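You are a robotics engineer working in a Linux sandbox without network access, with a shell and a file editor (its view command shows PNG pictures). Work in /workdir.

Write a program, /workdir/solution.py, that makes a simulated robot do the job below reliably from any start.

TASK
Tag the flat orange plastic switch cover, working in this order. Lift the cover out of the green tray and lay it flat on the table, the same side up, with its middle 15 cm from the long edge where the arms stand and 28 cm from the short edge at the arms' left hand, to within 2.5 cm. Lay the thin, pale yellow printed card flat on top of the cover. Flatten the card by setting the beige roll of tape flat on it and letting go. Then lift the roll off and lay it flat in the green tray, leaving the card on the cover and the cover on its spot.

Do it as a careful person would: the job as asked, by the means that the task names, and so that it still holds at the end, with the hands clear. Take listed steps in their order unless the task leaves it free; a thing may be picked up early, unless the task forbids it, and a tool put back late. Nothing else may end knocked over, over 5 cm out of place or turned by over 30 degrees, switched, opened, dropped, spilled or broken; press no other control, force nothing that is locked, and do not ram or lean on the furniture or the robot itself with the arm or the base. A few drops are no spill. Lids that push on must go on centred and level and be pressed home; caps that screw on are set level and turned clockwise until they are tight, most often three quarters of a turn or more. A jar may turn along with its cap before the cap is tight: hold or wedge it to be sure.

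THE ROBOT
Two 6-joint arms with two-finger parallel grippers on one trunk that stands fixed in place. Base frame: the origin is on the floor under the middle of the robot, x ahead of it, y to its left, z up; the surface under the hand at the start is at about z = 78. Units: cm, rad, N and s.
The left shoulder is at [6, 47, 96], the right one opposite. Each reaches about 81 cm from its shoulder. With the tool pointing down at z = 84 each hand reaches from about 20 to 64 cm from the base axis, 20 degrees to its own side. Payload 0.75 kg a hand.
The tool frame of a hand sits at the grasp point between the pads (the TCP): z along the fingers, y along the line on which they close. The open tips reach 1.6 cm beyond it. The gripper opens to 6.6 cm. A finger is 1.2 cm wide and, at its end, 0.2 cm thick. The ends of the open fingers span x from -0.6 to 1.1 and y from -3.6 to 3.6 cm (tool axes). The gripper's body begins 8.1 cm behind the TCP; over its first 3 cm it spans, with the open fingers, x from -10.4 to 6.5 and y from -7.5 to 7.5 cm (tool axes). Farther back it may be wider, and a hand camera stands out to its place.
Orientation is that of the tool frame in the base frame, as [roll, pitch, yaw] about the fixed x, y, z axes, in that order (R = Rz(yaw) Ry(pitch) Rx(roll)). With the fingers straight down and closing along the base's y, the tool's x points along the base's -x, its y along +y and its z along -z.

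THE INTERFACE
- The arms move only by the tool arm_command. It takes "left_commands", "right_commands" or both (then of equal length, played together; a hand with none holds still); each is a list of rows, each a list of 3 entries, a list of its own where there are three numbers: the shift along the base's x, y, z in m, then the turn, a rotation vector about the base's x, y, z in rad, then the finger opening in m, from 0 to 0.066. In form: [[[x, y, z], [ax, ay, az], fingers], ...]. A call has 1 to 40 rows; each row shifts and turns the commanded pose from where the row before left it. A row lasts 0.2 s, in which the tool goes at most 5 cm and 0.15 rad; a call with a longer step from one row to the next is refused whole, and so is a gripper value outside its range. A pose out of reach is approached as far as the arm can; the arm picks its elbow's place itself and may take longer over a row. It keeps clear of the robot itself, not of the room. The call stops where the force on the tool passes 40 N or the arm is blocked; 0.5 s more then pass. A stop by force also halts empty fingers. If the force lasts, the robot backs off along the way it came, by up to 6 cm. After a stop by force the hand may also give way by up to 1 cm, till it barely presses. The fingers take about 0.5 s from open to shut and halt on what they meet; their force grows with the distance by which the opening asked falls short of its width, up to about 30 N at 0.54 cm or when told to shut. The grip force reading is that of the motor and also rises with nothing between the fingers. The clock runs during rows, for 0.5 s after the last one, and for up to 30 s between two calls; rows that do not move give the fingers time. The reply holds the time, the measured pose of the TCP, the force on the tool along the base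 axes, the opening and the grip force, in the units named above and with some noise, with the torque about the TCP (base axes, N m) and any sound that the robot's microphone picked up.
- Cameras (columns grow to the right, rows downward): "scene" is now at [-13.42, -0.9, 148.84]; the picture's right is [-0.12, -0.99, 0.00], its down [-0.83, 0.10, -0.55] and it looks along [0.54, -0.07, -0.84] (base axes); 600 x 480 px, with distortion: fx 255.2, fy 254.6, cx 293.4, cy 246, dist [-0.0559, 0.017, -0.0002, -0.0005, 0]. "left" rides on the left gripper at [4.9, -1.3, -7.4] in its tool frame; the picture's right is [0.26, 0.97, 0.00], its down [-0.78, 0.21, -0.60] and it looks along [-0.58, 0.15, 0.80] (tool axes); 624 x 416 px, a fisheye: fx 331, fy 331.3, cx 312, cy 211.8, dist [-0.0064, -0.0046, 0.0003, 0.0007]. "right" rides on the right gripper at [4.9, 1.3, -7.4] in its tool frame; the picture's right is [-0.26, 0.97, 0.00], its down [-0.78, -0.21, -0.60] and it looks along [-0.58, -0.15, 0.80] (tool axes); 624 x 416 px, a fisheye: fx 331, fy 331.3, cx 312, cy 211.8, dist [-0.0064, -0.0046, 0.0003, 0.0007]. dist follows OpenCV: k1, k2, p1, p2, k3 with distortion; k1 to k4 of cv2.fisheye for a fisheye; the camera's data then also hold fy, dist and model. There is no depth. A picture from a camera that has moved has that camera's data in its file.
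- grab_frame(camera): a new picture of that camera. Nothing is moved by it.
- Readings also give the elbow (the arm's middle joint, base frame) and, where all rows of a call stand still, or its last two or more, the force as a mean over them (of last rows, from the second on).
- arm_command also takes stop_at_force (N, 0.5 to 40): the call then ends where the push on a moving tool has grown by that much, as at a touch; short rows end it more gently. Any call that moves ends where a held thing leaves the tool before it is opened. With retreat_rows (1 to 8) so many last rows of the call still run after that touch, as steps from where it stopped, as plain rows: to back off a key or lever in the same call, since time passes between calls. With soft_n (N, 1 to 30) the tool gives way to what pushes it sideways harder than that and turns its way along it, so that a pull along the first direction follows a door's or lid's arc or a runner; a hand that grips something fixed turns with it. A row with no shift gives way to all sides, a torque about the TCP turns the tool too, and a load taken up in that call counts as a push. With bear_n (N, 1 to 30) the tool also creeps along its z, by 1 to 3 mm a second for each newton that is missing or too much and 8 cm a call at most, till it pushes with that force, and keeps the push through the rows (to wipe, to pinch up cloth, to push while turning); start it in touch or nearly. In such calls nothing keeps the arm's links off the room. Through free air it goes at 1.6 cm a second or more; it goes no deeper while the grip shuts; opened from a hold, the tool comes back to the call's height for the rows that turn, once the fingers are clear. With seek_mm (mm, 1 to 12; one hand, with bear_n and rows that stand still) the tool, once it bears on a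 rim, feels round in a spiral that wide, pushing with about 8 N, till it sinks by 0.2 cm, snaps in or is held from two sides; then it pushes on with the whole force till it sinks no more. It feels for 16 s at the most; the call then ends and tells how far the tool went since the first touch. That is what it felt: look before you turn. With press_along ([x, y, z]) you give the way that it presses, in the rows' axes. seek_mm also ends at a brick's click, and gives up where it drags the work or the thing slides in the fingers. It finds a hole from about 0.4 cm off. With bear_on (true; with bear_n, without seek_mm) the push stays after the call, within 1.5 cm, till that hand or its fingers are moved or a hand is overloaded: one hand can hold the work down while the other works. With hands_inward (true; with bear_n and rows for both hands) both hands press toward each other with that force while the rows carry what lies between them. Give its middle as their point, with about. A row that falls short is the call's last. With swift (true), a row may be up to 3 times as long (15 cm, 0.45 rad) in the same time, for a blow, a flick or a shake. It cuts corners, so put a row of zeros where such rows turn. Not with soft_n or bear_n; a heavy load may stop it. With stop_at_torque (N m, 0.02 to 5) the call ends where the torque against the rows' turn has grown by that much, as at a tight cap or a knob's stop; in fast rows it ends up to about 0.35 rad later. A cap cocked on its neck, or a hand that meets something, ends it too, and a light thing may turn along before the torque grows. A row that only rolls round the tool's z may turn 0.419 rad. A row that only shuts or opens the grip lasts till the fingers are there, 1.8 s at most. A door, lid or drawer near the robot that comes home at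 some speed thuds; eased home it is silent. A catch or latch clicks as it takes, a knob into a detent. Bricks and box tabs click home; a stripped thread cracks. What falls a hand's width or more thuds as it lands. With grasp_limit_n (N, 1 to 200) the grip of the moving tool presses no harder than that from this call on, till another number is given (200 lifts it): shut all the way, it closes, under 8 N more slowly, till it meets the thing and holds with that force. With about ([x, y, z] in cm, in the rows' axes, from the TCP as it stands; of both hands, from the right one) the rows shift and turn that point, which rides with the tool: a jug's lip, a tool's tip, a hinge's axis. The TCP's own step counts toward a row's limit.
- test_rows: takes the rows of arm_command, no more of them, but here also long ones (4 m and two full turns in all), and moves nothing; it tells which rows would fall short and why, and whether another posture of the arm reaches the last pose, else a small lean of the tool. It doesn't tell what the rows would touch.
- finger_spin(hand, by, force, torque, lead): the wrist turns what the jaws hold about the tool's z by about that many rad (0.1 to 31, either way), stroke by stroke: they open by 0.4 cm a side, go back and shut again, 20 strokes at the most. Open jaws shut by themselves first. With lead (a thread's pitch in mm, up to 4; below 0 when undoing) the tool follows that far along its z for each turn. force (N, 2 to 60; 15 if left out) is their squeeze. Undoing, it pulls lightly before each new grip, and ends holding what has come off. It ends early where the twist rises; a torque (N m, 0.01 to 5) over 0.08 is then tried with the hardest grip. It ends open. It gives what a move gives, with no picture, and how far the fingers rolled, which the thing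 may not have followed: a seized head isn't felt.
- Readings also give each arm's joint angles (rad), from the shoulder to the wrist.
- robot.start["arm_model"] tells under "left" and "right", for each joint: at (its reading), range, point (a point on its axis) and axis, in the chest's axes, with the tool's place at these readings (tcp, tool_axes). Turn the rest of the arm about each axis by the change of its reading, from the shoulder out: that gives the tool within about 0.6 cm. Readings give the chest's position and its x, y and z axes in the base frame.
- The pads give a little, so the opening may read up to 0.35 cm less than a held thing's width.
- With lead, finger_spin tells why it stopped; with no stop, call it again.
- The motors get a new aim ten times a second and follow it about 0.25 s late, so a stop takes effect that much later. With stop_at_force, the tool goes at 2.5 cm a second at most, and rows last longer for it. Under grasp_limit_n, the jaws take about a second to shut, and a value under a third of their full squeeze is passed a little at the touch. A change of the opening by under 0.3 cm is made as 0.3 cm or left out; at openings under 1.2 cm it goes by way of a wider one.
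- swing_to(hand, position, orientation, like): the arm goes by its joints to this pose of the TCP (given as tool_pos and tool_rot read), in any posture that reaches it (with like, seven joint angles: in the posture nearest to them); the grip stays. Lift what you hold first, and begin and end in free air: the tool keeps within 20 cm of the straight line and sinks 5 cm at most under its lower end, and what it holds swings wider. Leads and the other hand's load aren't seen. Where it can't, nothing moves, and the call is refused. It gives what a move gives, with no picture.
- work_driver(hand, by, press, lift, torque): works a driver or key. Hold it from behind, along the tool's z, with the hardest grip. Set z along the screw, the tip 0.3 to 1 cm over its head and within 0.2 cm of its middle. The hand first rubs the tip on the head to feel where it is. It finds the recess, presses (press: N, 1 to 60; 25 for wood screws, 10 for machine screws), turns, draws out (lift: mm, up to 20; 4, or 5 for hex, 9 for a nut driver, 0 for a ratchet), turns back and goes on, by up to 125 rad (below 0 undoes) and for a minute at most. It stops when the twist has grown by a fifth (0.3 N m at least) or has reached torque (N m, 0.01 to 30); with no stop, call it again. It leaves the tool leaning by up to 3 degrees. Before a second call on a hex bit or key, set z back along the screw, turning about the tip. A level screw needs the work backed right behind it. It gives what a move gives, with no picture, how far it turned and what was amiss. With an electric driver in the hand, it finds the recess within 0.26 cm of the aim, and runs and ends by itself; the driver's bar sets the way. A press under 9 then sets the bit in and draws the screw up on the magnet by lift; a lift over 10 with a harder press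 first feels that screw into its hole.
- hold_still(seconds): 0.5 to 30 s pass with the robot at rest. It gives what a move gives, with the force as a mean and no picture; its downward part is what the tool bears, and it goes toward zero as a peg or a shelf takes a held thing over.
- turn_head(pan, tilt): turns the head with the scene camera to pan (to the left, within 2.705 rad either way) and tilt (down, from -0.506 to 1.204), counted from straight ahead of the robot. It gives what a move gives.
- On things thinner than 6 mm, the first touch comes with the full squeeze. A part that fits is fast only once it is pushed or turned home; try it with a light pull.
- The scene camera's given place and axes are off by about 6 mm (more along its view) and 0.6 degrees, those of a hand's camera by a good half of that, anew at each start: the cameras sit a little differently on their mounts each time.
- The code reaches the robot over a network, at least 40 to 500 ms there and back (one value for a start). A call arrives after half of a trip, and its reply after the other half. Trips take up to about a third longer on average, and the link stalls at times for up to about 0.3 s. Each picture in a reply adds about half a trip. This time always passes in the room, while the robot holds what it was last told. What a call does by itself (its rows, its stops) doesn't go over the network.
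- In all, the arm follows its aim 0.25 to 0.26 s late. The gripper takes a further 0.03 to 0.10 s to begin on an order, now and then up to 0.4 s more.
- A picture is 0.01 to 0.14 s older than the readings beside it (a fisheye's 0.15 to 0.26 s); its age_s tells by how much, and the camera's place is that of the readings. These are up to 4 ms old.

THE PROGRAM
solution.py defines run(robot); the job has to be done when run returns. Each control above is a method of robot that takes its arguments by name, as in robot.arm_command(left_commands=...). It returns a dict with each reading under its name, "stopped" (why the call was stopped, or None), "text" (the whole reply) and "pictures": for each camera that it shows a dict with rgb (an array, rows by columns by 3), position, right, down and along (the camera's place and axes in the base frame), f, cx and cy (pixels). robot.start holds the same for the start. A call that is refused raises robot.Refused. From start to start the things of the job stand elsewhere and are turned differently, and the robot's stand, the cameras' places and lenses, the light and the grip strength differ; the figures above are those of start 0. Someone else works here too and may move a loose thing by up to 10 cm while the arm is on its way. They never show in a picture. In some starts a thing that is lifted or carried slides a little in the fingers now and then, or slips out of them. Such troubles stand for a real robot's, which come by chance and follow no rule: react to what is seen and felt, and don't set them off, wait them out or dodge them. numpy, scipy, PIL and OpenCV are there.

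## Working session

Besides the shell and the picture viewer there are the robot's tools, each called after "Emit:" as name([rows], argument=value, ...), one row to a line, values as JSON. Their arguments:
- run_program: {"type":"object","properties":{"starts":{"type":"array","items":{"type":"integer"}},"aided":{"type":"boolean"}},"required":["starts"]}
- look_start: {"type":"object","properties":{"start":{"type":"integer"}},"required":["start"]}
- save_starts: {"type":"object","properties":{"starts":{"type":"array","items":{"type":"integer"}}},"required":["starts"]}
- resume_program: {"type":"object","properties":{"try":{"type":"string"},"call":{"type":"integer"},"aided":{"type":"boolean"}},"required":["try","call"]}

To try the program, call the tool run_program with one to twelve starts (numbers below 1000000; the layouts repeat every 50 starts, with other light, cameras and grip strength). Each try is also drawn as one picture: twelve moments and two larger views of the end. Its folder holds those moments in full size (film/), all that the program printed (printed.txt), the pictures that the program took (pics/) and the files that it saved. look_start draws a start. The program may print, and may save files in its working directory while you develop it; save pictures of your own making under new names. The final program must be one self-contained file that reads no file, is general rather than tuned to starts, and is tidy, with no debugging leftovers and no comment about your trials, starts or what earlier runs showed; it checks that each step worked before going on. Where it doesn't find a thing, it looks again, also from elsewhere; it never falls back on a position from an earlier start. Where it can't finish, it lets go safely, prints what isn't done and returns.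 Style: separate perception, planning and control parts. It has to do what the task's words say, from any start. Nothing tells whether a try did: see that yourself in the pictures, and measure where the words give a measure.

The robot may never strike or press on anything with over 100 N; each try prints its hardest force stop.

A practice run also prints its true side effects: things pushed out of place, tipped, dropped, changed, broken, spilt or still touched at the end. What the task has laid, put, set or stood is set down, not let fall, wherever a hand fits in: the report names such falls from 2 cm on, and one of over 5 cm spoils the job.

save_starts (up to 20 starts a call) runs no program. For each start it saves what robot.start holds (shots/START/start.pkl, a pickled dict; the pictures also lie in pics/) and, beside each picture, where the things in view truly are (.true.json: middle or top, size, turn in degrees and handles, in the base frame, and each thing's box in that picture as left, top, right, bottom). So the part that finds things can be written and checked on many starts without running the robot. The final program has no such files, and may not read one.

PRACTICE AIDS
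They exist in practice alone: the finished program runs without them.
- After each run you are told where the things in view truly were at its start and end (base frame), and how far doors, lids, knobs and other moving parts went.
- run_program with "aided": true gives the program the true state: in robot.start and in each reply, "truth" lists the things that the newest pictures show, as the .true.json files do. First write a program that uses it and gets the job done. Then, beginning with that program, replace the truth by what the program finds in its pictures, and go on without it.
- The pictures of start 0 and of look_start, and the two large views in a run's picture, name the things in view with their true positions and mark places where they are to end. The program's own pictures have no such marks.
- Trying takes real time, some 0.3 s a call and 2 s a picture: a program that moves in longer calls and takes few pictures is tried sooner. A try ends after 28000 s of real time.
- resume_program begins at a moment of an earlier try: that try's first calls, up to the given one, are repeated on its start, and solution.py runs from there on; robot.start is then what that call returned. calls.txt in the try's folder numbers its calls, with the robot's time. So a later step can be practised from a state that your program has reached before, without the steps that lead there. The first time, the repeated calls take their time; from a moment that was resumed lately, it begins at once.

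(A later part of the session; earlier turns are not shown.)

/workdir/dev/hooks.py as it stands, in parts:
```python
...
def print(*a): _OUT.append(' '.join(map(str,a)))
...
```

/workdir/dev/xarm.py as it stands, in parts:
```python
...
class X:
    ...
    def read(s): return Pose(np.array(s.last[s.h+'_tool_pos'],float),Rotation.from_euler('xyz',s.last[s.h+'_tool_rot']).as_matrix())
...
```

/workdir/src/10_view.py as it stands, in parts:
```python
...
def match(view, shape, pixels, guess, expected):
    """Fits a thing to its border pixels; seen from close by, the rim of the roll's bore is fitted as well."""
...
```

```bash
cd /workdir && cat src/10_view.py
```

```text
# ======================================================================================================
# Perception
# ======================================================================================================

class View:
    """One picture together with its camera."""

    def __init__(self, picture, offset=0.0):
        self.rgb = np.asarray(picture["rgb"], np.float32)
        self.rows, self.columns = self.rgb.shape[:2]
        axes = np.array([picture["right"], picture["down"], picture["along"]], float).T
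        self.camera = Pose(np.asarray(picture["position"], float) + offset, turn(turn_vector(axes)))
        self.focal = float(picture["f"])
        self.matrix = np.array([[self.focal, 0, picture["cx"]],
                                [0, picture.get("fy", self.focal), picture["cy"]], [0, 0, 1]], float)
        self.dist = np.asarray(picture["dist"], float)
        self.fisheye = picture.get("model") == "fisheye"
        smooth = cv2.GaussianBlur(self.rgb, (0, 0), 0.8)
        self.logs = np.log(smooth + 8.0)
        brightest, dimmest = smooth.max(axis=2), smooth.min(axis=2)
        black = (brightest < 0.3 * np.percentile(brightest, 90)) & (brightest - dimmest < 0.25 * brightest + 3)
        self.hidden = cv2.morphologyEx(black.astype(np.uint8), cv2.MORPH_OPEN, np.ones((5, 5), np.uint8)) > 0

    def project(self, points):
        local = self.camera.local(points)
        sideways = np.hypot(local[..., 0], local[..., 1]) + 1e-9
        angle = np.minimum(np.arctan2(sideways, local[..., 2]), 1.4 if self.fisheye else 1.1)
        if self.fisheye:
            radius = angle * np.polyval([*self.dist[3::-1], 1.0], angle ** 2)
        else:
            radius = np.tan(angle) * np.polyval([*self.dist[[4, 1, 0]], 1.0], np.tan(angle) ** 2)
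        return local[..., :2] * (radius / sideways)[..., None] * np.diag(self.matrix)[:2] + self.matrix[:2, 2]

    def rays(self, pixels):
        undistort = cv2.fisheye.undistortPoints if self.fisheye else cv2.undistortPoints
        flat = undistort(np.array(pixels, float).reshape(-1, 1, 2), self.matrix, self.dist)[:, 0]
        return unit(np.c_[flat, np.ones(len(flat))]) @ self.camera.axes.T

    def on_plane(self, pixels, plane):
        """Where the pixels' rays meet the x-y plane of a pose, in that pose's frame."""
        origin, rays = plane.local(self.camera.position), self.rays(pixels) @ plane.axes
        reach = -origin[2] / np.where(rays[:, 2] * origin[2] < -1e-3, rays[:, 2], -1e-3 * np.sign(origin[2]))
        return origin + reach[:, None] * rays

    def inside(self, pixels, margin=0.0):
        return np.all((pixels >= margin) & (pixels <= np.array([self.columns, self.rows]) - 1 - margin), axis=-1)

    def hide(self, region, margin=0):
        self.hidden |= cv2.dilate(region.astype(np.uint8), np.ones((2 * margin + 1,) * 2, np.uint8)) > 0

    def shows(self, pixels):
        """Which pixels (a two-dimensional array) are well inside the picture and well away from what's hidden."""
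        hidden = cv2.dilate(self.hidden.astype(np.uint8), np.ones((9, 9), np.uint8))
        return self.inside(pixels, 5.0) & (self.sample(hidden, pixels) < 0.5)

    @staticmethod
    def sample(image, pixels):
        """Interpolated values of an image at a two-dimensional array of pixels."""
        pixels = np.asarray(pixels, np.float32)
        return cv2.remap(image.astype(np.float32), pixels[..., 0], pixels[..., 1], cv2.INTER_LINEAR,
                         borderMode=cv2.BORDER_REPLICATE)


def colour_masks(view, shape, focus):
    """Several ways to cut a thing out of a picture by its colour. The thing is looked for in focus (a pixel mask)."""
    red, green, blue = np.moveaxis(view.logs, 2, 0)
    warm = red - blue
    if shape is COVER:
        return [~view.hidden & (red - green > level) for level in (0.5, 0.3)]
    if shape is TRAY:
        return [green - np.maximum(red, blue) > 0.2]
    plain = ~view.hidden & (np.abs(red - green) < 0.25) & (np.abs(warm - 0.2) < 0.45)
    usual = float(np.median(warm[plain])) if plain.any() else 0.2
    if shape is ROLL:
        beige = ~view.hidden & (red - green > -0.12) & (red - green < 0.4 * warm + 0.15)
        return [beige & (warm > usual + level) for level in (0.3, 0.42, 0.2)]

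    possible = ~view.hidden & (warm < (0.9 if view.fisheye else usual + 0.38))

    def highest(values, drops):
        size = 5 if view.fisheye else 3
        values = possible * cv2.morphologyEx(values, cv2.MORPH_CLOSE, np.ones((size, size), np.uint8))
        top = np.sort(np.r_[np.zeros(900), values[focus]])[-900 if view.fisheye else -60]
        return [values > top - drop for drop in drops]

    pale = highest(green + 0.5 * np.clip(warm, 0.0, 0.4), (0.06, 0.12, 0.2, 0.3, 0.42))
    if not view.fisheye:
        return pale
    glaring = possible & (view.rgb[..., 1] > 250)
    yellow = [mask | glaring for mask in highest(green - blue, (0.06, 0.1, 0.15))]     # also in the hand's shadow
    return pale + highest(green + blue, (0.1, 0.2)) + yellow


def edge_shift(view, pixels, normals):
    """How far along its normal each pixel is from where the colour is halfway between both sides."""
    half = 3.0 if view.fisheye else 2.0
    steps = np.linspace(-half, half, 13)
    colours = view.sample(view.rgb, pixels[:, None] + steps[:, None] * normals[:, None])
    change = colours[:, :1] - colours[:, -1:]
    share = ((colours - colours[:, -1:]) * change).sum(axis=2) / ((change ** 2).sum(axis=2) + 1e-6)
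    share = np.clip(share, 0.0, 1.0)
    return (share[:, 1:] + share[:, :-1]).mean(axis=1) * half - half


def outward(pixels, stride):
    """Outward normals of a closed chain of pixels."""
    along = np.roll(pixels, -stride, axis=0) - np.roll(pixels, stride, axis=0)
    sense = np.sign(cv2.contourArea(pixels.astype(np.float32), oriented=True))
    return sense * unit(np.c_[along[:, 1], -along[:, 0]])


def border(view, contour):
    """Sub-pixel points of a contour, without those at the picture's edge or next to the robot."""
    pixels = contour[:, 0].astype(float)
    normals = outward(pixels, 3)
    pixels += 0.5 * normals
    beyond = pixels[:, None] + np.array([1.0, 2.5, 4.0])[:, None] * normals[:, None]
    keep = view.inside(pixels, 4.0) & (view.sample(view.hidden, beyond).max(axis=1) < 0.5)
    return (pixels + np.clip(edge_shift(view, pixels, normals), -1.2, 2.0)[:, None] * normals)[keep]


def cone(view, points):
    """The directions, in order, that outline a convex set of points as the camera sees it."""
    rays = unit(points - view.camera.position)
    middle = unit(rays.mean(axis=0))
    across = unit(np.cross(middle, view.camera.axes[:, 1]))
    flat = np.c_[rays @ across, rays @ np.cross(middle, across)] / (1.0 + rays @ middle)[:, None]
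    depth = np.maximum(rays @ middle, 0.05)
    order = cv2.convexHull((flat * ((1.0 + depth) / depth)[:, None] * 1000).astype(np.float32), returnPoints=False)
    return rays[order[:, 0]]


def cone_gap(view, points, rays):
    """By how many pixels the rays pass outside (+) or inside (-) the outline of a convex set of points."""
    outline = cone(view, points)
    return view.focal * (rays @ unit(np.cross(np.roll(outline, -1, axis=0), outline)).T).max(axis=1)


def outline_pixels(view, points, count=120):
    """Evenly spaced pixels on the outline of a convex set of points."""
    outline = cone(view, points)
    outline = np.vstack([outline, outline[:1]])
    run = np.r_[0.0, np.cumsum(np.linalg.norm(np.diff(outline, axis=0), axis=1))]
    stations = np.linspace(0.0, run[-1], count, endpoint=False)
    return view.project(view.camera.position + np.column_stack([np.interp(stations, run, c) for c in outline.T]))


def finger_corners(opening, side, back=-2.0):
    """Corners of one wedge-shaped finger (side is +1 or -1) in the tool frame, from its tip to z = back."""
    share = (TIP - back) / 3.6
    tip = [[x, side * opening / 2, TIP] for x in FINGER_X]
    root = [[x + share * dx, side * (opening / 2 + share * dy), back]
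            for x, dx in zip(FINGER_X, (-1.22, 0.58)) for dy in (0.32, 2.07)]
    return np.array(tip + root)


def silhouette(view, points):
    """The pixels that a convex set of points covers."""
    outline = np.round(outline_pixels(view, points)).astype(np.int32)
    return cv2.fillPoly(np.zeros(view.hidden.shape, np.uint8), [outline], 1) > 0


def hide_fingers(view, tool, opening):
    for side in (-1, 1):
        view.hide(silhouette(view, tool.place(finger_corners(opening, side, back=-4.5))))


def camera_offset(view, tool, opening):
    """How far a hand's camera sits from its given place (tool axes), judged by the open fingertips; or None."""
    fingers = [tool.place(finger_corners(opening, side)) for side in (-1, 1)]
    value = view.logs.max(axis=2)

    def tip_outlines(offset):
        for corners in fingers:
            corners = corners - tool.axes @ offset
            pixels = outline_pixels(view, corners, 160)
            near = np.linalg.norm(pixels - view.project(corners[:2].mean(axis=0)), axis=1) < 55
            yield corners, pixels[near], outward(pixels, 1)[near]

    def contrast(pixels, normals, depth):
        return np.clip(view.sample(value, pixels + depth * normals) - view.sample(value, pixels - depth * normals),
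                       -0.5, 0.5)

    shifts = np.array(list(product(np.arange(-44.0, 45.0, 2.0), repeat=2)))
    edges = []
    for _, pixels, normals in tip_outlines(np.zeros(3)):
        scores = sum(contrast(pixels + shifts[:, None], normals, depth).mean(axis=1) for depth in (2.5, 5.0))
        edges.append(pixels + shifts[np.argmax(scores)])
    offset = np.zeros(3)
    for _ in range(4):
        rays = [view.rays(edge) for edge in edges]
        offset = least_squares(lambda o: np.concatenate([cone_gap(view, corners - tool.axes @ o, r)
                                                         for corners, r in zip(fingers, rays)] + [o / 0.3]),
                               offset, loss="soft_l1", x_scale=0.1).x
        outlines = list(tip_outlines(offset))
        edges = [p + edge_shift(view, p, n)[:, None] * n for _, p, n in outlines]
    agreed = [np.mean((np.abs(edge_shift(view, p, n)) < 1.0) & (contrast(p[None], n, 2.5)[0] > 0.2))
              for _, p, n in outlines]
    return offset if min(agreed) > 0.7 else None


@dataclass
class Sighting:
    """A thing's fitted pose, the share of its outline in view, how much of that matched, and how odd the pose is."""
    pose: Pose
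    visible: float
    matched: float
    oddness: float

    @property
    def merit(self):
        return self.visible * self.matched ** 3 - 0.02 * self.oddness ** 2


@dataclass
class Expectation:
    """Where a thing should show, and by how much it may be off: sideways, in height, and in tilt about a pivot."""
    pose: Pose
    sideways: float
    height: float = 0.01
    tilt: float = 0.001
    pivot: np.ndarray = None


def fit_pose(view, outlines, start, expected):
    """The pose near start whose outlines (points, pixels) pass through their pixels, and its oddness in deviations."""
    outlines = [(points, view.rays(pixels[::1 + len(pixels) // 150])) for points, pixels in outlines if len(pixels)]
    pivot = start.position if expected.pivot is None else expected.pivot
    spread = np.array([10.0, 10.0, expected.height, expected.tilt, expected.tilt, 1.0])

    def pose_of(change):
        lean = turn(start.axes @ [change[3], change[4], 0.0])
        return Pose(pivot + lean @ (start.position + start.axes @ change[:3] - pivot),
                    lean @ start.axes @ about_z(change[5]))

    def errors(change, softness):
        gaps = np.concatenate([cone_gap(view, pose_of(change).place(points), rays) for points, rays in outlines])
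        return np.r_[np.sign(gaps) * softness * np.sqrt(np.log1p((gaps / softness) ** 2)), change / spread]

    change = np.zeros(6)
    for softness in (6.0, 2.0, 0.7):
        change = least_squares(errors, change, args=(softness,), x_scale=[1, 1, 1, 0.1, 0.1, 0.1],
                               max_nfev=15, ftol=1e-4).x
    return pose_of(change), float(np.linalg.norm((change / spread)[2:5]))


def agreement(view, outlines, pose):
    """The share of a pose's outlines that is in view, and the share of that which lies on their pixels."""
    visible, matched = [], []
    for points, pixels in outlines:
        predicted = outline_pixels(view, pose.place(points))
        visible.append(view.shows(predicted[None])[0])
        nearest = np.linalg.norm(predicted[:, None] - pixels[None], axis=2).min(axis=1, initial=np.inf)
        tolerance = 2.5 if view.fisheye else max(1.3, 0.035 * np.ptp(predicted, axis=0).max())
        matched.append(nearest[visible[-1]] < tolerance)
    return float(np.mean(visible)), float(np.concatenate(matched).mean()) if np.any(visible) else 0.0


def bore_pixels(view, rim, reach):
    """Where the roll's bright top meets its bore, searched for so many pixels around the points of a rim."""
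    pixels = outline_pixels(view, rim, 200)
    lines = pixels[:, None] + np.arange(-reach, reach, 0.5)[:, None] * outward(pixels, 2)[:, None]
    rises = gaussian_filter1d(view.sample(view.logs[..., 0], lines), 2.0, axis=1, order=1) * view.shows(lines)
    return lines[np.arange(len(lines)), rises.argmax(axis=1)][rises.max(axis=1) > 0.012]


def match(view, shape, pixels, guess, expected):
    """Fits a thing to its border pixels; seen from close by, the rim of the roll's bore is fitted as well."""
    outlines = [(shape.corners, pixels)]
    pose, oddness = fit_pose(view, outlines, guess, expected)
    if shape is ROLL and view.fisheye:
        rim = ROLL.hollow.rim(ROLL.height)
        for reach in (25.0, 8.0):
            outlines[1:] = [(rim, bore_pixels(view, pose.place(rim), reach))]
            pose, oddness = fit_pose(view, outlines, guess, expected)
    return Sighting(pose, *agreement(view, outlines, pose), oddness)


def first_guesses(view, shape, contour, expected):
    """Rough poses from a blob's footprint; none if the blob has the wrong size."""
    plane = expected @ Pose.flat(0, 0, shape.height / 2)
    flat = view.on_plane(cv2.convexHull(contour)[:, 0], plane)[:, :2].astype(np.float32)
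    middle, sides, degrees = cv2.minAreaRect(flat)
    if not (0.25 * shape.length * shape.width < sides[0] * sides[1] and max(sides) < 1.6 * shape.length + shape.height):
        return []
    yaws = [wrap(np.radians(degrees + 90 * k), np.pi) for k in (0, 1) if sides[k] > 0.75 * sides[1 - k]]
    return [expected @ Pose.flat(*middle, 0.0, yaw) for yaw in ([0.0] if shape.round else yaws)]


def find(view, shape, expected):
    """Looks for a thing around its expected pose; gives the best sighting or None."""
    drops = np.arange(0.0, 2.5 * expected.height, 1.4) if expected.sideways < 20.0 else []
    focus = silhouette(view, expected.pose.place(shape.corners)) if view.fisheye else ~view.hidden
    best = None
    for mask in colour_masks(view, shape, focus):
        mask = cv2.morphologyEx(mask.astype(np.uint8), cv2.MORPH_OPEN, np.ones((3, 3), np.uint8))
        contours = [c for c in cv2.findContours(mask, cv2.RETR_EXTERNAL, cv2.CHAIN_APPROX_NONE)[0] if len(c) > 20]
        guesses = [guess for contour in contours for guess in first_guesses(view, shape, contour, expected.pose)
                   if np.linalg.norm(guess.position - expected.pose.position) < expected.sideways + shape.width / 2]
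        for guess in guesses + [expected.pose.raised(-drop) for drop in drops]:
            borders = [border(view, contour) for contour in contours
                       if cone_gap(view, guess.place(shape.corners), view.rays(contour[::5])).min() < 2.0]
            pixels = np.vstack(borders + [np.zeros((0, 2))])
            if len(pixels) < 20:
                continue
            sighting = match(view, shape, pixels, guess, expected)
            near = np.hypot(*expected.pose.local(sighting.pose.position)[:2]) < expected.sideways
            if near and sighting.oddness < 4.0 and (best is None or sighting.merit > best.merit):
                best = sighting
        if best is not None and best.matched > 0.95 and best.oddness < 2.0:
            break
    enough = 0.6 if shape is ROLL and view.fisheye else 0.7       # the roll's rim is hard to tell from the card
    return best if best is not None and best.matched > enough and best.visible > 0.3 else None


def find_edge(view, guess, half_length, reach):
    """The first straight change of colour met on the way out along guess's y, as a pose like guess; or None."""
    along, across = np.linspace(-half_length, half_length, 61), np.arange(-reach, reach, 0.1)
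    strip = np.stack([*np.meshgrid(along, across, indexing="ij"), np.zeros((len(along), len(across)))], axis=-1)
    angles = np.radians(np.arange(-2.0, 2.1, 0.25))
    blur = 2.5
    strengths = []
    for angle in angles:
        pixels = view.project((guess @ Pose.flat(0, 0, 0, angle)).place(strip))
        seen = ~maximum_filter1d(~view.inside(pixels, 2.0) | (view.sample(view.hidden, pixels) > 0), 15, axis=1)
        slopes = gaussian_filter1d(view.sample(view.logs, pixels), blur, axis=1, order=1)
        changes = np.sort(np.where(seen, np.linalg.norm(slopes, axis=2) * blur * np.sqrt(2 * np.pi), np.inf), axis=0)
        count = seen.sum(axis=0)
        strengths.append(np.where(count >= 40, changes[count // 4, np.arange(len(across))], 0.0))
    strengths = np.array(strengths)
    threshold = max(0.06, 0.4 * strengths.max())
    if strengths.max() <= threshold:
        return None
    onset = np.argmax(strengths.max(axis=0) > threshold)
    best = np.argmax(strengths[:, onset:onset + 25].max(axis=1))
    peak = np.argmax((strengths[best] > threshold) & (strengths[best] == maximum_filter1d(strengths[best], 5)))
    peak = min(peak, np.argmax(strengths[best] > 0.7 * threshold) + 7)
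    return guess @ Pose.flat(0, 0, 0, angles[best]) @ Pose.flat(0.0, across[peak], 0.0)


def find_corner(view):
    """The table's near left corner in a picture from the head, or None."""
    near = find_edge(view, Pose.flat(36.0, -12.0, TABLE_Z, np.pi / 2), 32.0, 11.0)
    left = near and find_edge(view, Pose.flat(near.position[0] + 28.0, 32.0, TABLE_Z), 26.0, 22.0)
    if not left:
        return None
    back = near.local(left.position)[1] / (near.axes[:, 1] @ left.axes[:, 0])
    return Pose.flat(*left.place([-back, EDGE_ROUNDING, 0.0]), (left.yaw + near.yaw - np.pi / 2) / 2)


def find_anywhere(view, shape, corner, lids):
    """A thing's pose as if it lay on the table, level or else leaning; None if it's missing or under lids (a mask)."""
    middle = corner @ Pose.flat(25.0, -35.0, 0.0)
    level = find(view, shape, Expectation(middle, 50.0))
    if level is not None:
        covered = shape is COVER and np.any(lids & silhouette(view, level.pose.place(shape.corners)))
        level = level if level.visible > (0.8 if covered else 0.4) else None
    if shape is not TRAY and (level is None or level.matched < 0.85):
        leaning = find(view, shape, Expectation(middle.raised(1.0), 50.0, 0.5, 0.3))
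        if leaning and leaning.visible > 0.65 and leaning.matched > max(0.85, level.matched + 0.15 if level else 0.0):
            return leaning.pose if leaning.pose.tilt > LEANING_TILT else leaning.pose.levelled()
    return level and level.pose.levelled()


def find_covered(view, earlier, card, tray):
    """The pose of a mostly hidden cover: near an earlier one, filling the orange and showing nowhere else."""
    near = silhouette(view, earlier.place(box_points((-15.0, 15.0), (-13.0, 13.0), (0.0, 0.0))))
    orange = near & colour_masks(view, COVER, near)[0]
    bare = np.argwhere(near & ~orange & ~view.hidden)[::2]
    rays = view.rays(np.vstack([np.argwhere(orange), bare])[:, ::-1])
    sides = np.r_[np.ones(orange.sum()), -np.ones(len(bare))]
    slack = np.where(sides > 0, 0.0, 1.0)       # the cover's shaded foot doesn't look orange
    before = np.r_[earlier.position[:2], earlier.yaw]
    walled = 10.0 * (TRAY.side_distance(tray.local(earlier.position)) < 0.0)

    def errors(guess):
        corners = Pose.flat(*guess[:2], earlier.position[2], guess[2]).place(COVER.corners)
        return np.r_[np.maximum(sides * cone_gap(view, corners, rays) - slack, 0.0), (guess - before) / [1.0, 1.0, 0.2],
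                     walled * np.maximum(TRAY.hollow.side_distance(tray.local(corners)), 0.0)]

    fits = [least_squares(errors, start, loss="soft_l1", x_scale=[1, 1, 0.2], max_nfev=30)
            for start in (before, [*card.position[:2], earlier.yaw - 0.5], [*card.position[:2], earlier.yaw + 0.5])]
    best = min(fits, key=lambda fit: fit.cost)
    return Pose.flat(*best.x[:2], earlier.position[2], best.x[2]) if best.cost < 100.0 else None


def onto_support(view, scene, shape, pose):
    """Slides a level pose along the line of sight until the thing lies on what's under it."""
    ray = view.camera.position - pose.place([0.0, 0.0, shape.height / 2])
    _, height = scene.support(shape, pose.position + ray / ray[2] * (TABLE_Z + 1.0 - pose.position[2]))
    return pose if pose.tilt > LEANING_TILT else pose.shifted(ray / ray[2] * (height - pose.position[2]))


def hide_room(view, corner, tray=None):
    """Hides all but the table's left part; once the tray is known, that part ends just beyond it."""
    front, end = (-1.5, -85.0) if tray is None else (0.5, corner.local(tray.position)[1] - 13.0)
    view.hide(~silhouette(view, corner.place(box_points((front, TABLE.length), (end, 9.0), (0.0, 8.0)))))


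def hide_walls(view, tray):
    """Hides the green outside the tray's opening, since a thing in the tray may go on behind it."""
    opening = silhouette(view, tray.place(TRAY.hollow.rim(TRAY.height) * [0.97, 0.96, 1.0]))
    view.hide(colour_masks(view, TRAY, opening)[0] & ~opening & silhouette(view, tray.place(1.1 * TRAY.corners)))


def read_scene(picture, earlier):
    """The scene in a picture from the head, or None. An earlier scene helps with what's covered up."""
    view = View(picture)
    corner = find_corner(view)
    if corner is None:
        return None
    hide_room(view, corner)
    seen, lids = {}, np.zeros_like(view.hidden)
    for shape in (TRAY, ROLL, CARD, COVER):
        pose = find_anywhere(view, shape, corner, lids)
        if earlier is not None:
            before = corner @ earlier.corner.inverse() @ earlier.poses[shape]
            if shape is CARD and flat_distance(before.position, seen[ROLL].position) < 9.0:
                pose = pose if pose and flat_distance(pose.position, before.position) < 12.0 else before
            elif shape is COVER and pose is None:
                pose = find_covered(view, before, seen[CARD], seen[TRAY])
        if pose is None:
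            return None
        if shape is TRAY:
            hide_room(view, corner, pose)
            hide_walls(view, pose)
        else:
            lids |= silhouette(view, pose.place(shape.corners))
            view.hide(lids)
        seen[shape] = pose
    scene = Scene(corner, {})
    for shape in (TRAY, COVER, CARD, ROLL):
        scene.poses[shape] = onto_support(view, scene, shape, seen[shape])
    return scene


def overlap(view, shape, pose):
    """How well the blobs of a thing's colour coincide with where a pose puts it, from 0 to 1."""
    region = silhouette(view, pose.place(shape.corners)) & ~view.hidden
    shares = []
    for mask in colour_masks(view, shape, region):
        labels = cv2.connectedComponents((mask & ~view.hidden).astype(np.uint8))[1]
        blobs = np.isin(labels, labels[region & mask])
        shares.append(np.sum(blobs & region) / (np.sum(blobs | region) + 1.0))
    return max(shares)


@dataclass(frozen=True)
class Bias:
    """How a hand truly lies compared with its readings: leaning about the TCP, and a little higher."""
    lean: np.ndarray
    rise: float

    def true(self, reading):
        return Pose(reading.position + self.rise * UP, self.lean @ reading.axes)

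    def reading(self, pose):
        return Pose(pose.position - self.rise * UP, self.lean.T @ pose.axes)

    def apparent(self, reading, pose):
        """Where the camera of a hand with this reading shows what truly has the given pose."""
        return reading @ self.true(reading).inverse() @ pose


NO_BIAS = Bias(np.eye(3), 0.0)


@dataclass
class Doubt:
    """How far a thing may show from where it's expected: sideways, in height and in tilt."""
    sideways: float
    height: float
    tilt: float


FIRST_LOOK = Doubt(5.5, 0.5, 0.08)
FIRST_LOOK_WRIST_UP = Doubt(7.0, 1.0, 0.08)
SECOND_LOOK_WRIST_UP = Doubt(2.5, 0.5, 0.04)
LATER_LOOK = Doubt(1.2, 0.2, 0.02)
IN_HAND = Doubt(4.0, 1.2, 0.15)
FROM_HEAD = Doubt(12.0, 0.01, 0.001)
FROM_HEAD_IN_PLACE = Doubt(3.0, 0.01, 0.001)


def inspect(view, shape, expected, doubt, pivot=None, visible=0.0):
    """A thing's pose, turned as little from the expected one as its looks allow; None unless enough is visible."""
    sighting = find(view, shape, Expectation(expected, doubt.sideways, doubt.height, doubt.tilt, pivot))
    if sighting is None or sighting.visible < visible:
        return None
    turned = (expected.inverse() @ sighting.pose).yaw
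    return sighting.pose @ Pose.flat(0, 0, 0, (0.0 if shape.round else wrap(turned, np.pi)) - turned)


def locate_level(view, reading, bias, shape, doubt, pose):
    """Sees a thing that lies level at a known height, from a hand. Gives its pose and the hand's bias, or None.

    What looks a little tilted or too high is put down to the hand, and so is a small turn at a first look.
    """
    seen = inspect(view, shape, bias.apparent(reading, pose), doubt, reading.position)
    if seen is None or seen.tilt > LEANING_TILT:
        return None
    lean = Pose(reading.position, bias.lean @ seen.axes).levelling() @ bias.lean
    turned = 0.0 if shape.round else wrap(Pose(reading.position, lean @ seen.axes).yaw - pose.yaw)
    if doubt is not LATER_LOOK and abs(turned) < 0.17:
        lean, turned = about_z(-turned) @ lean, 0.0
    x, y, z = reading.position + lean @ (seen.position - reading.position)
    if abs(turned) > 0.5:
        return None
    return Pose.flat(x, y, pose.position[2], pose.yaw + turned), Bias(lean, pose.position[2] - z)


def locate_leaning(view, reading, bias, shape, doubt, pose, floor):
    """Sees a thing that leans with its lowest point on a floor. Gives its pose and the hand's bias, or None."""
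    seen = inspect(view, shape, bias.apparent(reading, pose), Doubt(doubt.sideways + 1.0, 1.5, 0.35))
    if seen is None or seen.tilt < LEANING_TILT / 2:
        return None
    seen = bias.true(reading) @ reading.inverse() @ seen
    sink = np.clip(seen.place(shape.corners)[:, 2].min() - floor, -1.5, 1.5)
    return seen.raised(-sink), Bias(bias.lean, bias.rise - sink)
```

```bash
cd /workdir && python3 dev/R.py 3 0.9 043_start150:85,89,91,93,95,97
```

```text
(no output)
```

View /tmp/m.png

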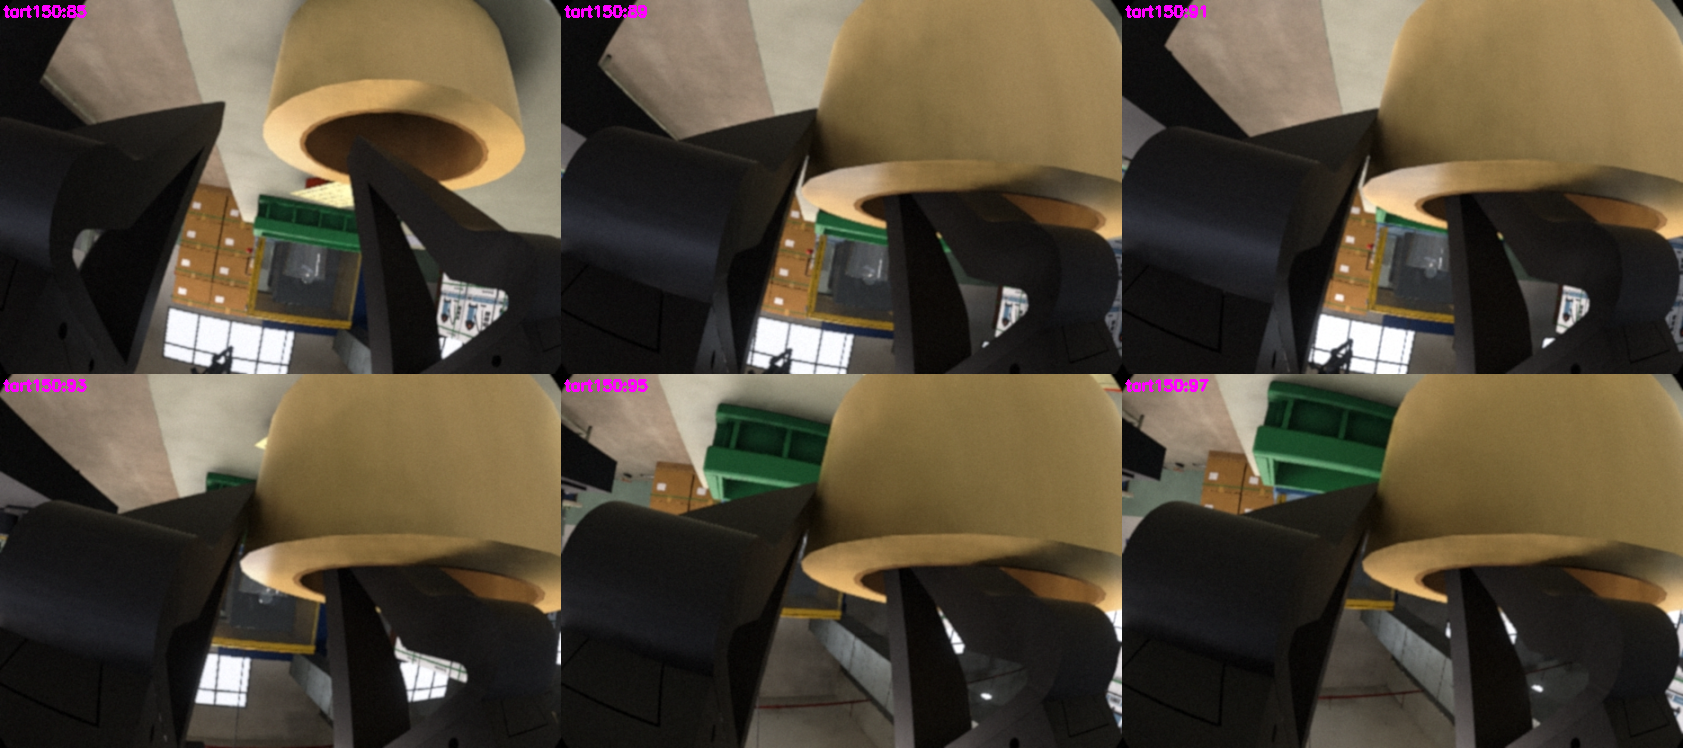

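```bash
cd /workdir && cat dev/hooks.py | head -150; cat src/25_plan.py
```

```text
# ---- development hooks ----
import pickle, traceback, sys
np.set_printoptions(precision=2,suppress=True,linewidth=220)
_NAMES={'blank switch cover':COVER,'head route card':CARD,'tape roll':ROLL,'moulder good tray':TRAY}
import builtins
_OUT=[]
def print(*a): _OUT.append(' '.join(map(str,a)))
_LOG=[]; _T={}; _N=[0]; _LAST={}
def _p(p): return 'None' if p is None else f"{p.position}y{np.degrees(p.yaw):.0f}"+(f"t{np.degrees(p.tilt):.1f}" if p.tilt>1e-3 else '')
def _t(shape): 
    t=_T.get(shape)
    return '' if t is None else f"T{t['centre']}y{t['yaw']:.0f}t{t['tilt']}z{t['foot_top_z']}"+('' if t['n']==_N[0] else '(old)')
class _Robot:
    def __init__(s,r):
        s._r=r; s.start=dict(r.start); s.Refused=r.Refused
        if len(s.start.get('pictures') or {})<3:
            _RESUMED.append(1)
            s.start['pictures']={c:r.grab_frame(camera=c)['pictures'][c] for c in ('left','right')}; _N[0]+=2; _LOG.extend([(-i,'grab_frame',{'camera':c},{},{c:{}}) for i,c in enumerate(('left','right'))])
    def __getattr__(s,n):
        f=getattr(s._r,n)
        def g(**kw):
            _N[0]+=1; r=f(**kw)
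            for t in r.get('truth',[]) or []:
                if t['name'] in _NAMES and 'centre' in t: _T[_NAMES[t['name']]]={**t,'n':_N[0]}
            if 'left_tool_pos' in r: _LAST.update(r)
            if n=='grab_frame': print(f"   pic {_N[0]} {kw['camera']}",*[sh.name+_t(sh) for sh in (COVER,CARD,ROLL) if sh in _T and _T[sh]['n']==_N[0]])
            extra=[k for k in r if k not in s.start and k not in ('truth','taken','stopped','text','pictures') and 'mean' not in k and 'allow' not in k and 'so far' not in k]
            if r.get('stopped') or extra: print(f"   !! {_N[0]} {n} stopped={r.get('stopped')}",[(k,str(r[k])[:150]) for k in extra])
            _LOG.append((_N[0],n,kw,{k:v for k,v in r.items() if k not in ('pictures','text')},{k:{a:b for a,b in v.items() if a!='rgb'} for k,v in (r.get('pictures') or {}).items()}))
            return r
        return g
def _wrap(cls,name,after):
    f=getattr(cls,name) if cls else globals()[name]
    def g(*a,**k):
        r=f(*a,**k); after(r,*a,**k); return r
    if cls: setattr(cls,name,g)
    else: globals()[name]=g
def _st(a): return f"[{_N[0]} t{a.reply['time']:.0f}] {a.side[0]} at{a.pose.position} w{a.width:.2f}"
def _err(a,g): return f"err{a.pose.position-g.position}{np.degrees(turn_vector(a.pose.axes@g.axes.T)).round(1)}"
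def _gl(r,a,*p,**k):
    who=sys._getframe(2).f_code.co_name; print(' ',_st(a),who,_err(a,p[-1]))
    if who in ('lay_card','nudge_card') and _T and _STOP: a.robot.grab_frame(camera='scene')
_wrap(Arm,'glide',_gl)
_wrap(Arm,'swing_to',lambda r,a,p,*x,**k: print(' ',_st(a),'swing_to',_err(a,p),'q',a.joints))
_wrap(Arm,'touch_down',lambda r,a: print(' ',_st(a),'touch_down','F',a.reply.get(a.side+'_mean force')))
_wrap(Arm,'rub',lambda r,a,s: print(' ',_st(a),'rub',s))
_wrap(Arm,'grip',lambda r,a,w,*x: print(' ',_st(a),'grip',w,a.reply[a.side+'_finger_force']))
_F=[None]
_FINDS=[]
def _raw(p): return (p.position,p.axes)
def _fd(r,v,sh,e):
    _F[0]=r; _FINDS.append((_N[0],sh.name,_raw(v.camera),np.packbits(v.hidden),_raw(e.pose),e.sideways,e.height,e.tilt,e.pivot,r and _raw(r.pose)))
_wrap(None,'find',_fd)
def _f(): return 'nofit' if _F[0] is None else f"vis{_F[0].visible:.2f} m{_F[0].matched:.2f} odd{_F[0].oddness:.1f}"
for _n in ('locate_level','locate_leaning'): _wrap(None,_n,lambda r,v,rd,b,sh,d,p,*a: print('  locate',sh.name,'exp',_p(p),'->',r and (_p(r[0])+f" lean{np.degrees(turn_vector(r[1].lean)).round(1)} rise{r[1].rise:.2f}"),_f()))
_wrap(None,'inspect',lambda r,v,sh,p,d,*a,**k: sys._getframe(2).f_code.co_name.startswith('locate') or print('  inspect',sh.name,'rel',r and (str((p.inverse()@r).position)+str(np.degrees(turn_vector((p.inverse()@r).axes)).round(1))),_f()))
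_wrap(Handler,'survey',lambda r,j,*a,**k: print('SURVEY corner',_p(j.scene.corner),*[f"{s.name}{_p(p and j.scene.corner.inverse()@p)}" for s,p in j.scene.poses.items()]))
_wrap(None,'plan_transfer',lambda r,P,sc,sh,*a: print('LEG',sh.name,r and f"{r.side} tilt{np.degrees(np.arccos(-r.grip.axes[2,2])):.0f}{'lo' if r.grip.axes[0,0]<0 else 'hi'} {_p(r.pick)} -> {_p(r.place)}"))
_wrap(None,'plan_drag',lambda r,*a: print('DRAG',round(r.cost,1),r.then and (r.then.shift,np.degrees(np.arccos(-r.then.axes[2,2])).round())))
def _lay(r,pl,sc,g,*a):
    if sys._getframe(2).f_code.co_name!='plan_pinch': l=r.then; print('LAY',l and f"az{np.degrees(l.azimuth):.0f} dip{np.degrees(l.tilt):.0f}-{np.degrees(l.dip):.0f} r{l.reach:.1f} card{_p(l.card)} cover{_p(sc.poses[COVER])} cost{r.cost:.1f}")
_wrap(None,'plan_laying',_lay)
def _pin(r,pl,sc,*a):
    if sys._getframe(2).f_code.co_name!='pinch_cost': p=r.then; print('PINCH',p and f"az{np.degrees(azimuth_of(p.opened)):.0f} dip{np.degrees(p.dip):.0f} grip{p.grip.position} cost{r.cost:.1f}")
_wrap(None,'plan_pinch',_pin)
_wrap(Job,'next_action',lambda r,*a: print('STEP',r and r.__name__))
_wrap(None,'plan_nudge',lambda r,*a: print('STEP nudge',round(r.cost,1),r.then and (r.then.side,r.then.point,r.then.shift,r.then.axes[:,2],r.then.axes[:,1])))
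_wrap(None,'overlap',lambda r,*a: print('  overlap',round(r,2)))
_wrap(None,'plan_withdrawal',lambda r,*a: print('STEP pull',round(r.cost,1),r.then and (r.then.side,r.then.point,r.then.shift,r.then.axes[:,2])))
_RESUMED=[]
_adv=Job.advance
def _advance(j):
    try: return _adv(j)
    except Setback: raise
    except Exception: print("CRASH "+" ".join(traceback.format_exc().split("\n")[-2:-5:-1])); print("  "+traceback.format_exc()[-1500:].replace("\n","\n  ")); raise
Job.advance=_advance
_survey=Handler.survey
def _seeded(h):
    if _RESUMED and h.surveyed is None:
        h.park(); h.robot.turn_head(pan=0.05,tilt=0.95); r=h.robot.grab_frame(camera='scene'); c=find_corner(View(r['pictures']['scene']))
        h.surveyed=Scene(c,{s:Pose.flat(*t['centre'][:2],t['foot_top_z'][0],np.radians(t['yaw'])) for s,t in _T.items()}) if len(_T)==4 else None
    return _survey(h)
Handler.survey=_seeded
_STOP=[]
#STOP
class _Done(BaseException): pass
def _stop(r,*a,**k): raise _Done()
_FORCE=[x for x in _STOP if x.startswith('force')]; _STOP=[x for x in _STOP if not x.startswith('force')]
_look=Handler.look
def _flook(h,sh,d):
    if 'force_return' in _FORCE and h.load and h.load.shape is CARD: _FORCE.remove('force_return'); raise Setback('forced')
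    _look(h,sh,d)
    if 'force_miss' in _FORCE and d is SECOND_LOOK_WRIST_UP and not h.load and 'force_return' not in _FORCE: _FORCE.remove('force_miss'); h.scene=h.scene.shifted(np.array([0,3.0,0]))
Handler.look=_flook
_pt=plan_transfer
def plan_transfer(P,sc,sh,*a):
    if 'force_block' in _FORCE and sh is COVER and sc.lies_on(COVER) is TABLE: return None
    return _pt(P,sc,sh,*a)
for _n in _STOP: _wrap(Handler,_n,_stop)
_run=run
def run(robot):
    try: _run(_Robot(robot))
    except _Done: pass
    except Exception: print("CRASH "+" ".join(traceback.format_exc().split("\n")[-2:-5:-1])); print("  "+traceback.format_exc()[-1500:].replace("\n","\n  "))
    pickle.dump(_LOG,open('log.pkl','wb')); pickle.dump(_FINDS,open('finds.pkl','wb')); open('dbg.txt','w').write('\n'.join(_OUT)+'\n')
    builtins.print(' | '.join([l[:250 if l.startswith("CRASH") else 70] for l in _OUT if not l.startswith((' ','SURVEY','LEG','DRAG','PINCH','LAY','STEP'))][:6]))

HAND_PARTS = (box_points((-2.5, 2.5), (-7.5, 7.5), (-9.5, -7.5)),       # the fingers' rail
              box_points((-10.8, -6.0), (-2.3, 2.3), (-13.5, -9.8)),    # the bracket
              box_points((3.5, 6.5), (-2.6, 2.6), (-9.5, -7.0)),        # the camera
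              box_points((-2.6, 2.6), (-2.6, 2.6), (-22.0, -11.0)))     # the motor and the wrist
HAND_BODY = np.vstack(HAND_PARTS)
WRIST_DOWN, WRIST_UP = 1, -1
CARD_OVERLAP = 1.7              # how far the fingers reach onto the card
CARD_INSIDE = 1.3               # how far the card's middle stays inside the table's edge, at the least
CARD_RELEASE = 1.8              # how high over the cover the card's near edge is when the fingers open
RUN_UP = 1.2                    # how far from the card's edge a nudge begins
CARD_OVERHANG = 3.9             # how far the card should stand out over that edge
CAMERA_X = 4.9                  # a hand's camera sees what lies below this along the tool's x


def hand_points(opening):
    """Points on the hand (tool frame), and the gap that each needs, which grows away from the fingertips."""
    fingers = [finger_corners(opening, side, back)[2:] for side in (-1, 1) for back in (0.4, -0.8, -2.0, -4.0)]
    tips = [finger_corners(opening, side)[:2] for side in (-1, 1)]
    points = np.vstack(tips + fingers + [HAND_BODY])
    return points, 0.1 + 0.08 * np.minimum(np.hypot(points[:, 0], points[:, 2] - TIP), 15.0)


class Surroundings:
    """What a hand and its load have to keep clear of. Things that aren't being worked on get a wider berth."""

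    def __init__(self, scene, without=(), close=()):
        self.things = [(shape, pose, 0.0 if shape in close or shape is TRAY else 0.7)
                       for shape, pose in scene.poses.items() if shape not in without]
        self.things += [(CLUTTER, scene.clutter, 0.0)] if TRAY in scene.poses else []
        self.table = scene.table

    def from_things(self, points):
        gaps = [shape.distance(pose.local(points)) - berth for shape, pose, berth in self.things]
        return np.min(gaps + [np.full(len(points), 99.0)], axis=0)

    def from_all(self, points):
        return np.minimum(self.from_things(points), TABLE.distance(self.table.local(points)))


@dataclass
class Choice:
    """One way to do something, with its cost."""
    cost: float
    pose: Pose = None
    then: object = None

    def plus(self, cost):
        return Choice(self.cost + cost, self.pose, self.then)


def possible(choices):
    return [choice for choice in choices if choice.cost < np.inf]


def cheapest(choices):
    """The best of the possible choices; one of infinite cost and no content if there is none."""
    return min(possible(choices), key=lambda choice: choice.cost, default=Choice(np.inf))


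def by_cost(choices):
    return sorted(possible(choices), key=lambda choice: choice.cost)


class ArmPlanner:
    """Judges tool poses and finds paths for one arm. All poses are true ones; the bias turns them into readings."""

    def __init__(self, start, side):
        self.side = side
        self.model = Kinematics(start, side)
        self.bias = NO_BIAS
        self.shunned = []       # tool axes with which a step has just failed
        self.hands = {}

    def posture(self, pose, wrist=WRIST_DOWN):
        return self.model.posture(self.bias.reading(pose), wrist)

    def room(self, pose, wrist=WRIST_DOWN):
        joints = self.posture(pose, wrist)
        return -np.inf if joints is None else self.model.room(joints)

    def gaps(self, pose, opening, around):
        if opening not in self.hands:
            self.hands[opening] = hand_points(opening)
        points, needed = self.hands[opening]
        return around.from_all(pose.place(points)) - needed

    def cost(self, pose, opening, around, wrist=WRIST_DOWN):
        """How awkward a tool pose is; infinite where it's out of reach or the hand would touch something."""
        joints = self.posture(pose, wrist)
        if joints is None or self.model.room(joints) < 0.0:
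            return np.inf
        gaps = self.gaps(pose, opening, around)
        if gaps.min() < 0.0:
            return np.inf
        return (5.0 * np.exp(-self.model.room(joints) / 0.06) + 3.0 * np.exp(-gaps[12:].min() / 0.6)
                + 2.0 * np.exp(-gaps[-len(HAND_BODY):].min() / 1.2) + 0.1 * abs(joints[5]) + 0.1 * abs(joints[3])
                + sum(np.trace(axes.T @ pose.axes) > 1.0 + 2.0 * np.cos(0.25) for axes in self.shunned) ** 2)

    def worst_cost(self, stations, around, wrist=WRIST_DOWN):
        """The cost of the most awkward of some tool poses, each with its opening."""
        worst = 0.0
        for pose, opening in stations:
            worst = max(worst, self.cost(pose, opening, around, wrist))
            if worst == np.inf:
                break
        return worst

    def working_cost(self, pose, opening, around):
        """The cost of a pose at which a thing is lifted or set down, which also takes room above it."""
        above = self.room(pose.raised(6.0))
        return np.inf if above < 0.013 else self.cost(pose, opening, around) + 3.0 * np.exp(-above / 0.04)

    def swing(self, start, goal, opening, around):
        """A path of joint angles between two postures, arched as far as needed to keep the hand clear."""
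        shares = np.linspace(0.0, 1.0, 21)[:, None]
        best, best_gap = None, -np.inf
        for arch in (0.0, 0.08, 0.16, 0.25, 0.35, 0.5):
            path = start + shares * (goal - start)
            path[:, 1] -= arch * np.minimum(1.0, 5.0 * np.minimum(shares, 1.0 - shares))[:, 0]
            gaps = [self.gaps(self.bias.true(self.model.forward(joints)), opening, around).min() for joints in path]
            gap = min(gaps[1:-1]) - min(gaps[0] - 0.3, gaps[-1] - 0.3, 3.0)
            if gap > best_gap:
                best, best_gap = path, gap
            if gap >= 0.0:
                break
        return best

    def carry(self, start, goal, load, around, clearance, wrist=WRIST_DOWN):
        """Tool poses from above start to above goal that keep the hand and its load (points) low but clear; or None."""
        count = 2 + int(max(flat_distance(start.position, goal.position) / 2.0,
                            np.linalg.norm(turn_vector(goal.axes @ start.axes.T)) / 0.1))
        poses = [start.toward(goal, share) for share in np.linspace(0.0, 1.0, count)]
        levels = np.arange(goal.position[2], TABLE_Z + 26.0, 0.5)

        def clear(pose, gap):
            return around.from_all(pose.place(load)).min() > gap and self.gaps(pose, 3.0, around).min() > 0.5 * gap

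        for gap in (clearance, 0.5 * clearance):
            heights = [next((z for z in levels if clear(at_height(pose, z), gap)), levels[-1]) for pose in poses]
            path = [at_height(pose, z) for pose, z in zip(poses, maximum_filter1d(heights, 3))]
            postures = [self.posture(pose, wrist) for pose in path]
            if all(joints is not None for joints in postures) and np.abs(np.diff(postures, axis=0)).max() < 0.7:
                return path
        return None

    def descent(self, pose, load, around):
        """How far the hand can sink until it or its load (points) is about to touch something."""
        for depth in np.arange(0.0, 30.0, 0.5):
            lower = pose.raised(-depth - 0.5)
            if around.from_all(lower.place(load)).min() < 0.8 or self.gaps(lower, 3.0, around).min() < 0.2:
                return depth
        return 0.0


def grips(shape):
    """Ways to hold the cover (across its width) or the roll (by its wall): cost and tool pose in the thing's frame."""
    for tilt, roll in product(np.radians([0, 10, 20, 28, 35, 42]), (0.0, np.pi)):
        axes, cost = tool_axes(0.0, tilt, roll), 6.0 * tilt ** 3
        if shape is COVER:
            yield Choice(cost, at_finger([0.0, 0.0, 1.15], axes, back=0.7))
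        else:
            for side, shallower in product((-1, 1), (0.0, 0.9) if tilt > 0.4 else (0.0,)):
                wall = side * (ROLL.width + ROLL.hollow.width) / 4
                yield Choice(cost + 2.0 * shallower, at_finger([0.0, wall, ROLL.height - 2.0 + shallower], axes, TIP))


def grip_opening(shape):
    return FULL_OPENING if shape is COVER else 4.4


def same_poses(shape, pose):
    """The poses in which a thing looks as it does in the given one."""
    return [pose @ Pose.flat(0, 0, 0, yaw) for yaw in np.arange(0.0, 2 * np.pi, np.pi / (12 if shape.round else 1))]


def pick_choices(planner, scene, shape, grip):
    around = Surroundings(scene, without=[COVER] if shape is COVER else [CARD], close=[shape, COVER])
    opening = grip_opening(shape)
    for pose in same_poses(shape, scene.poses[shape]):
        tool = pose @ grip
        if planner.posture(viewpoint(tool.axes, scene.top(shape))) is not None:
            yield Choice(planner.working_cost(tool, opening, around), pose)


def place_choices(planner, scene, shape, grip, position, yaw=None):
    """The poses in which a thing held by a grip can be set down at a position; a given yaw is preferred."""
    support = scene.support(shape, position)[0]
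    around = Surroundings(scene, without=[shape, CARD] if support is COVER else [shape], close=[support])
    for turned, along in product(np.arange(0.0, 2 * np.pi, np.pi / 12), (0.0, 2.5) if support is TRAY else (0.0,)):
        pose = Pose.flat(*position + along * scene.poses[TRAY].axes[:, 0], turned)
        gap = around.from_things(pose.place(shape.skeleton) + 0.3 * UP).min() if support is TABLE else 9.0
        if gap > 0.3:
            yield Choice(planner.working_cost(pose @ grip, grip_opening(shape), around) + 3.0 * np.exp(-gap)
                         + 0.6 * along + (0.0 if yaw is None else 1.5 * np.sin(turned - yaw) ** 2), pose)


@dataclass
class Leg:
    """One arm takes a thing by a grip and sets it down at a position."""
    side: str
    grip: Pose
    pick: Pose
    place: Pose


def plan_leg(planner, scene, shape, position, yaw=None):
    """The cheapest way for one arm to bring a thing to a position."""
    best = Choice(np.inf)
    for grip in by_cost(grips(shape)):
        if grip.cost >= best.cost:
            break
        picks = possible(pick_choices(planner, scene, shape, grip.pose))
        places = picks and possible(place_choices(planner, scene, shape, grip.pose, position, yaw))
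        for pick, place in product(picks, places):
            turned = wrap(place.pose.yaw - pick.pose.yaw)
            cost = grip.cost + pick.cost + place.cost + 0.3 * abs(turned)
            if cost < best.cost and abs(turned) < 2.0:
                wrists = [planner.posture(choice.pose @ grip.pose)[3:] for choice in (pick, place)]
                if np.abs(wrists[1] - wrists[0]).max() < 2.8:
                    best = Choice(cost, then=Leg(planner.side, grip.pose, pick.pose, place.pose))
    return best


def landing(planner, around, shape, held, grip, place):
    """The tool pose that sets a thing down at a place, as level as the arm can, though it has slid from its grip."""
    for share in (0.0, 0.5, 1.0):
        axes = (place @ held.inverse()).toward(place @ grip, share).axes
        tool = Pose(place.position - axes @ held.position, axes)
        tool = tool.raised(place.position[2] - (tool @ held).place(shape.corners)[:, 2].min())
        if planner.cost(tool, grip_opening(shape), around) < np.inf:
            break
    return tool


def plan_transfer(planners, scene, shape, position, yaw=None):
    """The first leg of the cheapest way to bring a thing to a position, if need be by way of a place between."""
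    def direct(start):
        return cheapest(plan_leg(planner, start, shape, position, yaw) for planner in planners)

    best, relay_cost = direct(scene), 7.0
    for inward, y, giver in product((8.0, 15.0), (0.0, -5.0, 5.0, -10.0, 10.0), planners):
        relay = np.array([scene.corner.position[0] + inward, y, TABLE_Z])
        if best.cost < relay_cost + 2.0 or scene.support(shape, relay)[0] is not TABLE:
            continue
        first = plan_leg(giver, scene, shape, relay)
        if first.cost + relay_cost < best.cost:
            best = cheapest([best, first.plus(relay_cost + direct(scene.with_pose(shape, first.then.place)).cost)])
    return best.then
```

```bash
cd /workdir && cat > /tmp/ih.py <<'E'
import glob,re,numpy as np
rows=[]
for d in sorted(glob.glob('/workdir/runs/0[34][0-9]_*')):
    try: L=open(d+'/dbg.txt').read().split('\n')
    except: continue
    leg=''; held=False; first=False
    for i,l in enumerate(L):
        if l.startswith('LEG'): leg=' '.join(l.split()[1:4]); held=False
        if 'grip 0.0' in l: held=True; first=True
        if 'touch_down' in l: held=False
        m=re.match(r'\s*inspect roll rel (.*)',l)
        if m and held and leg.startswith('roll') and ' scene ' not in L[i-1]:
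            pic=L[i-1].split()[1]
            t=re.search(r'rollT(\[.*?\])y-?\d+t(\d+)',L[i-1])
            mm=re.match(r'\[(.*?)\]\[(.*?)\] vis(\S+) m(\S+) odd(\S+)',m.group(1))
            if mm:
                p=np.array(mm.group(1).split(),float); r=np.array(mm.group(2).split(),float)
                rows.append((d[-12:],pic,leg,first,np.linalg.norm(p),np.hypot(*r[:2]),float(mm.group(3)),float(mm.group(4)),t and t.group(2),p,r))
            else: rows.append((d[-12:],pic,leg,first,-1,-1,0,0,t and t.group(2),None,None))
            first=False
from collections import defaultdict
g=defaultdict(list)
for r in rows: g[r[2].split()[2]].append(r)
for k,v in sorted(g.items()):
    ok=[r for r in v if r[4]>=0]
    print(k,len(v),'nofit',len(v)-len(ok),'vis',np.percentile([r[6] for r in ok],[5,50,95]).round(2) if ok else '', 'm',np.percentile([r[7] for r in ok],[5,50,95]).round(2) if ok else '')
for r in rows:
    if r[4]>1.2 or r[5]>6: print(r[0],r[1],r[2],'first' if r[3] else '',r[9],r[10],'vis',r[6],'m',r[7],'true tilt',r[8])
E
python3 /tmp/ih.py
```

```text
tilt0lo 3 nofit 0 vis [0.55 0.55 0.57] m [0.84 1.   1.  ]
tilt10lo 206 nofit 38 vis [0.42 0.51 0.55] m [0.66 0.77 0.91]
tilt20lo 144 nofit 47 vis [0.35 0.45 0.6 ] m [0.69 0.81 0.9 ]
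tilt28lo 60 nofit 3 vis [0.36 0.42 0.52] m [0.68 0.81 0.93]
tilt35lo 19 nofit 0 vis [0.42 0.45 0.5 ] m [0.77 0.91 0.95]
tilt42lo 15 nofit 2 vis [0.35 0.38 0.41] m [0.69 0.87 0.94]
033_start102 92 roll left tilt20lo  [ 1.04 -0.15 -1.35] [ -1.5 -10.1  -0. ] vis 0.42 m 0.97 true tilt 10
034_start102 23 roll left tilt20lo  [ 0.61  0.27 -1.55] [-0.9 -4.3 -0. ] vis 0.44 m 0.83 true tilt 4
034_start102 147 roll left tilt20lo  [-0.89 -0.14  0.05] [-4.   6.8  0. ] vis 0.33 m 0.71 true tilt 0
038_start102 20 roll right tilt10lo first [-0.4   0.33 -3.11] [ 0.3 -0.8 -0. ] vis 0.62 m 0.93 true tilt 1
039_start114 88 roll left tilt28lo first [ 0.59  0.27 -0.06] [ 0.3 -6.1 -0. ] vis 0.37 m 0.8 true tilt 6
040_start128 93 roll left tilt20lo first [ 0.74 -1.09 -3.89] [-9.7  2.2  0. ] vis 0.6 m 0.86 true tilt 10
043_start150 89 roll left tilt42lo first [-3.88 -0.3  -0.22] [-3.5 16.6 -0. ] vis 0.35 m 0.71 true tilt 1
043_start157 124 roll left tilt20lo first [ 0.49 -0.45 -3.64] [-0.8 -3.4 -0. ] vis 0.66 m 0.84 true tilt 3
```

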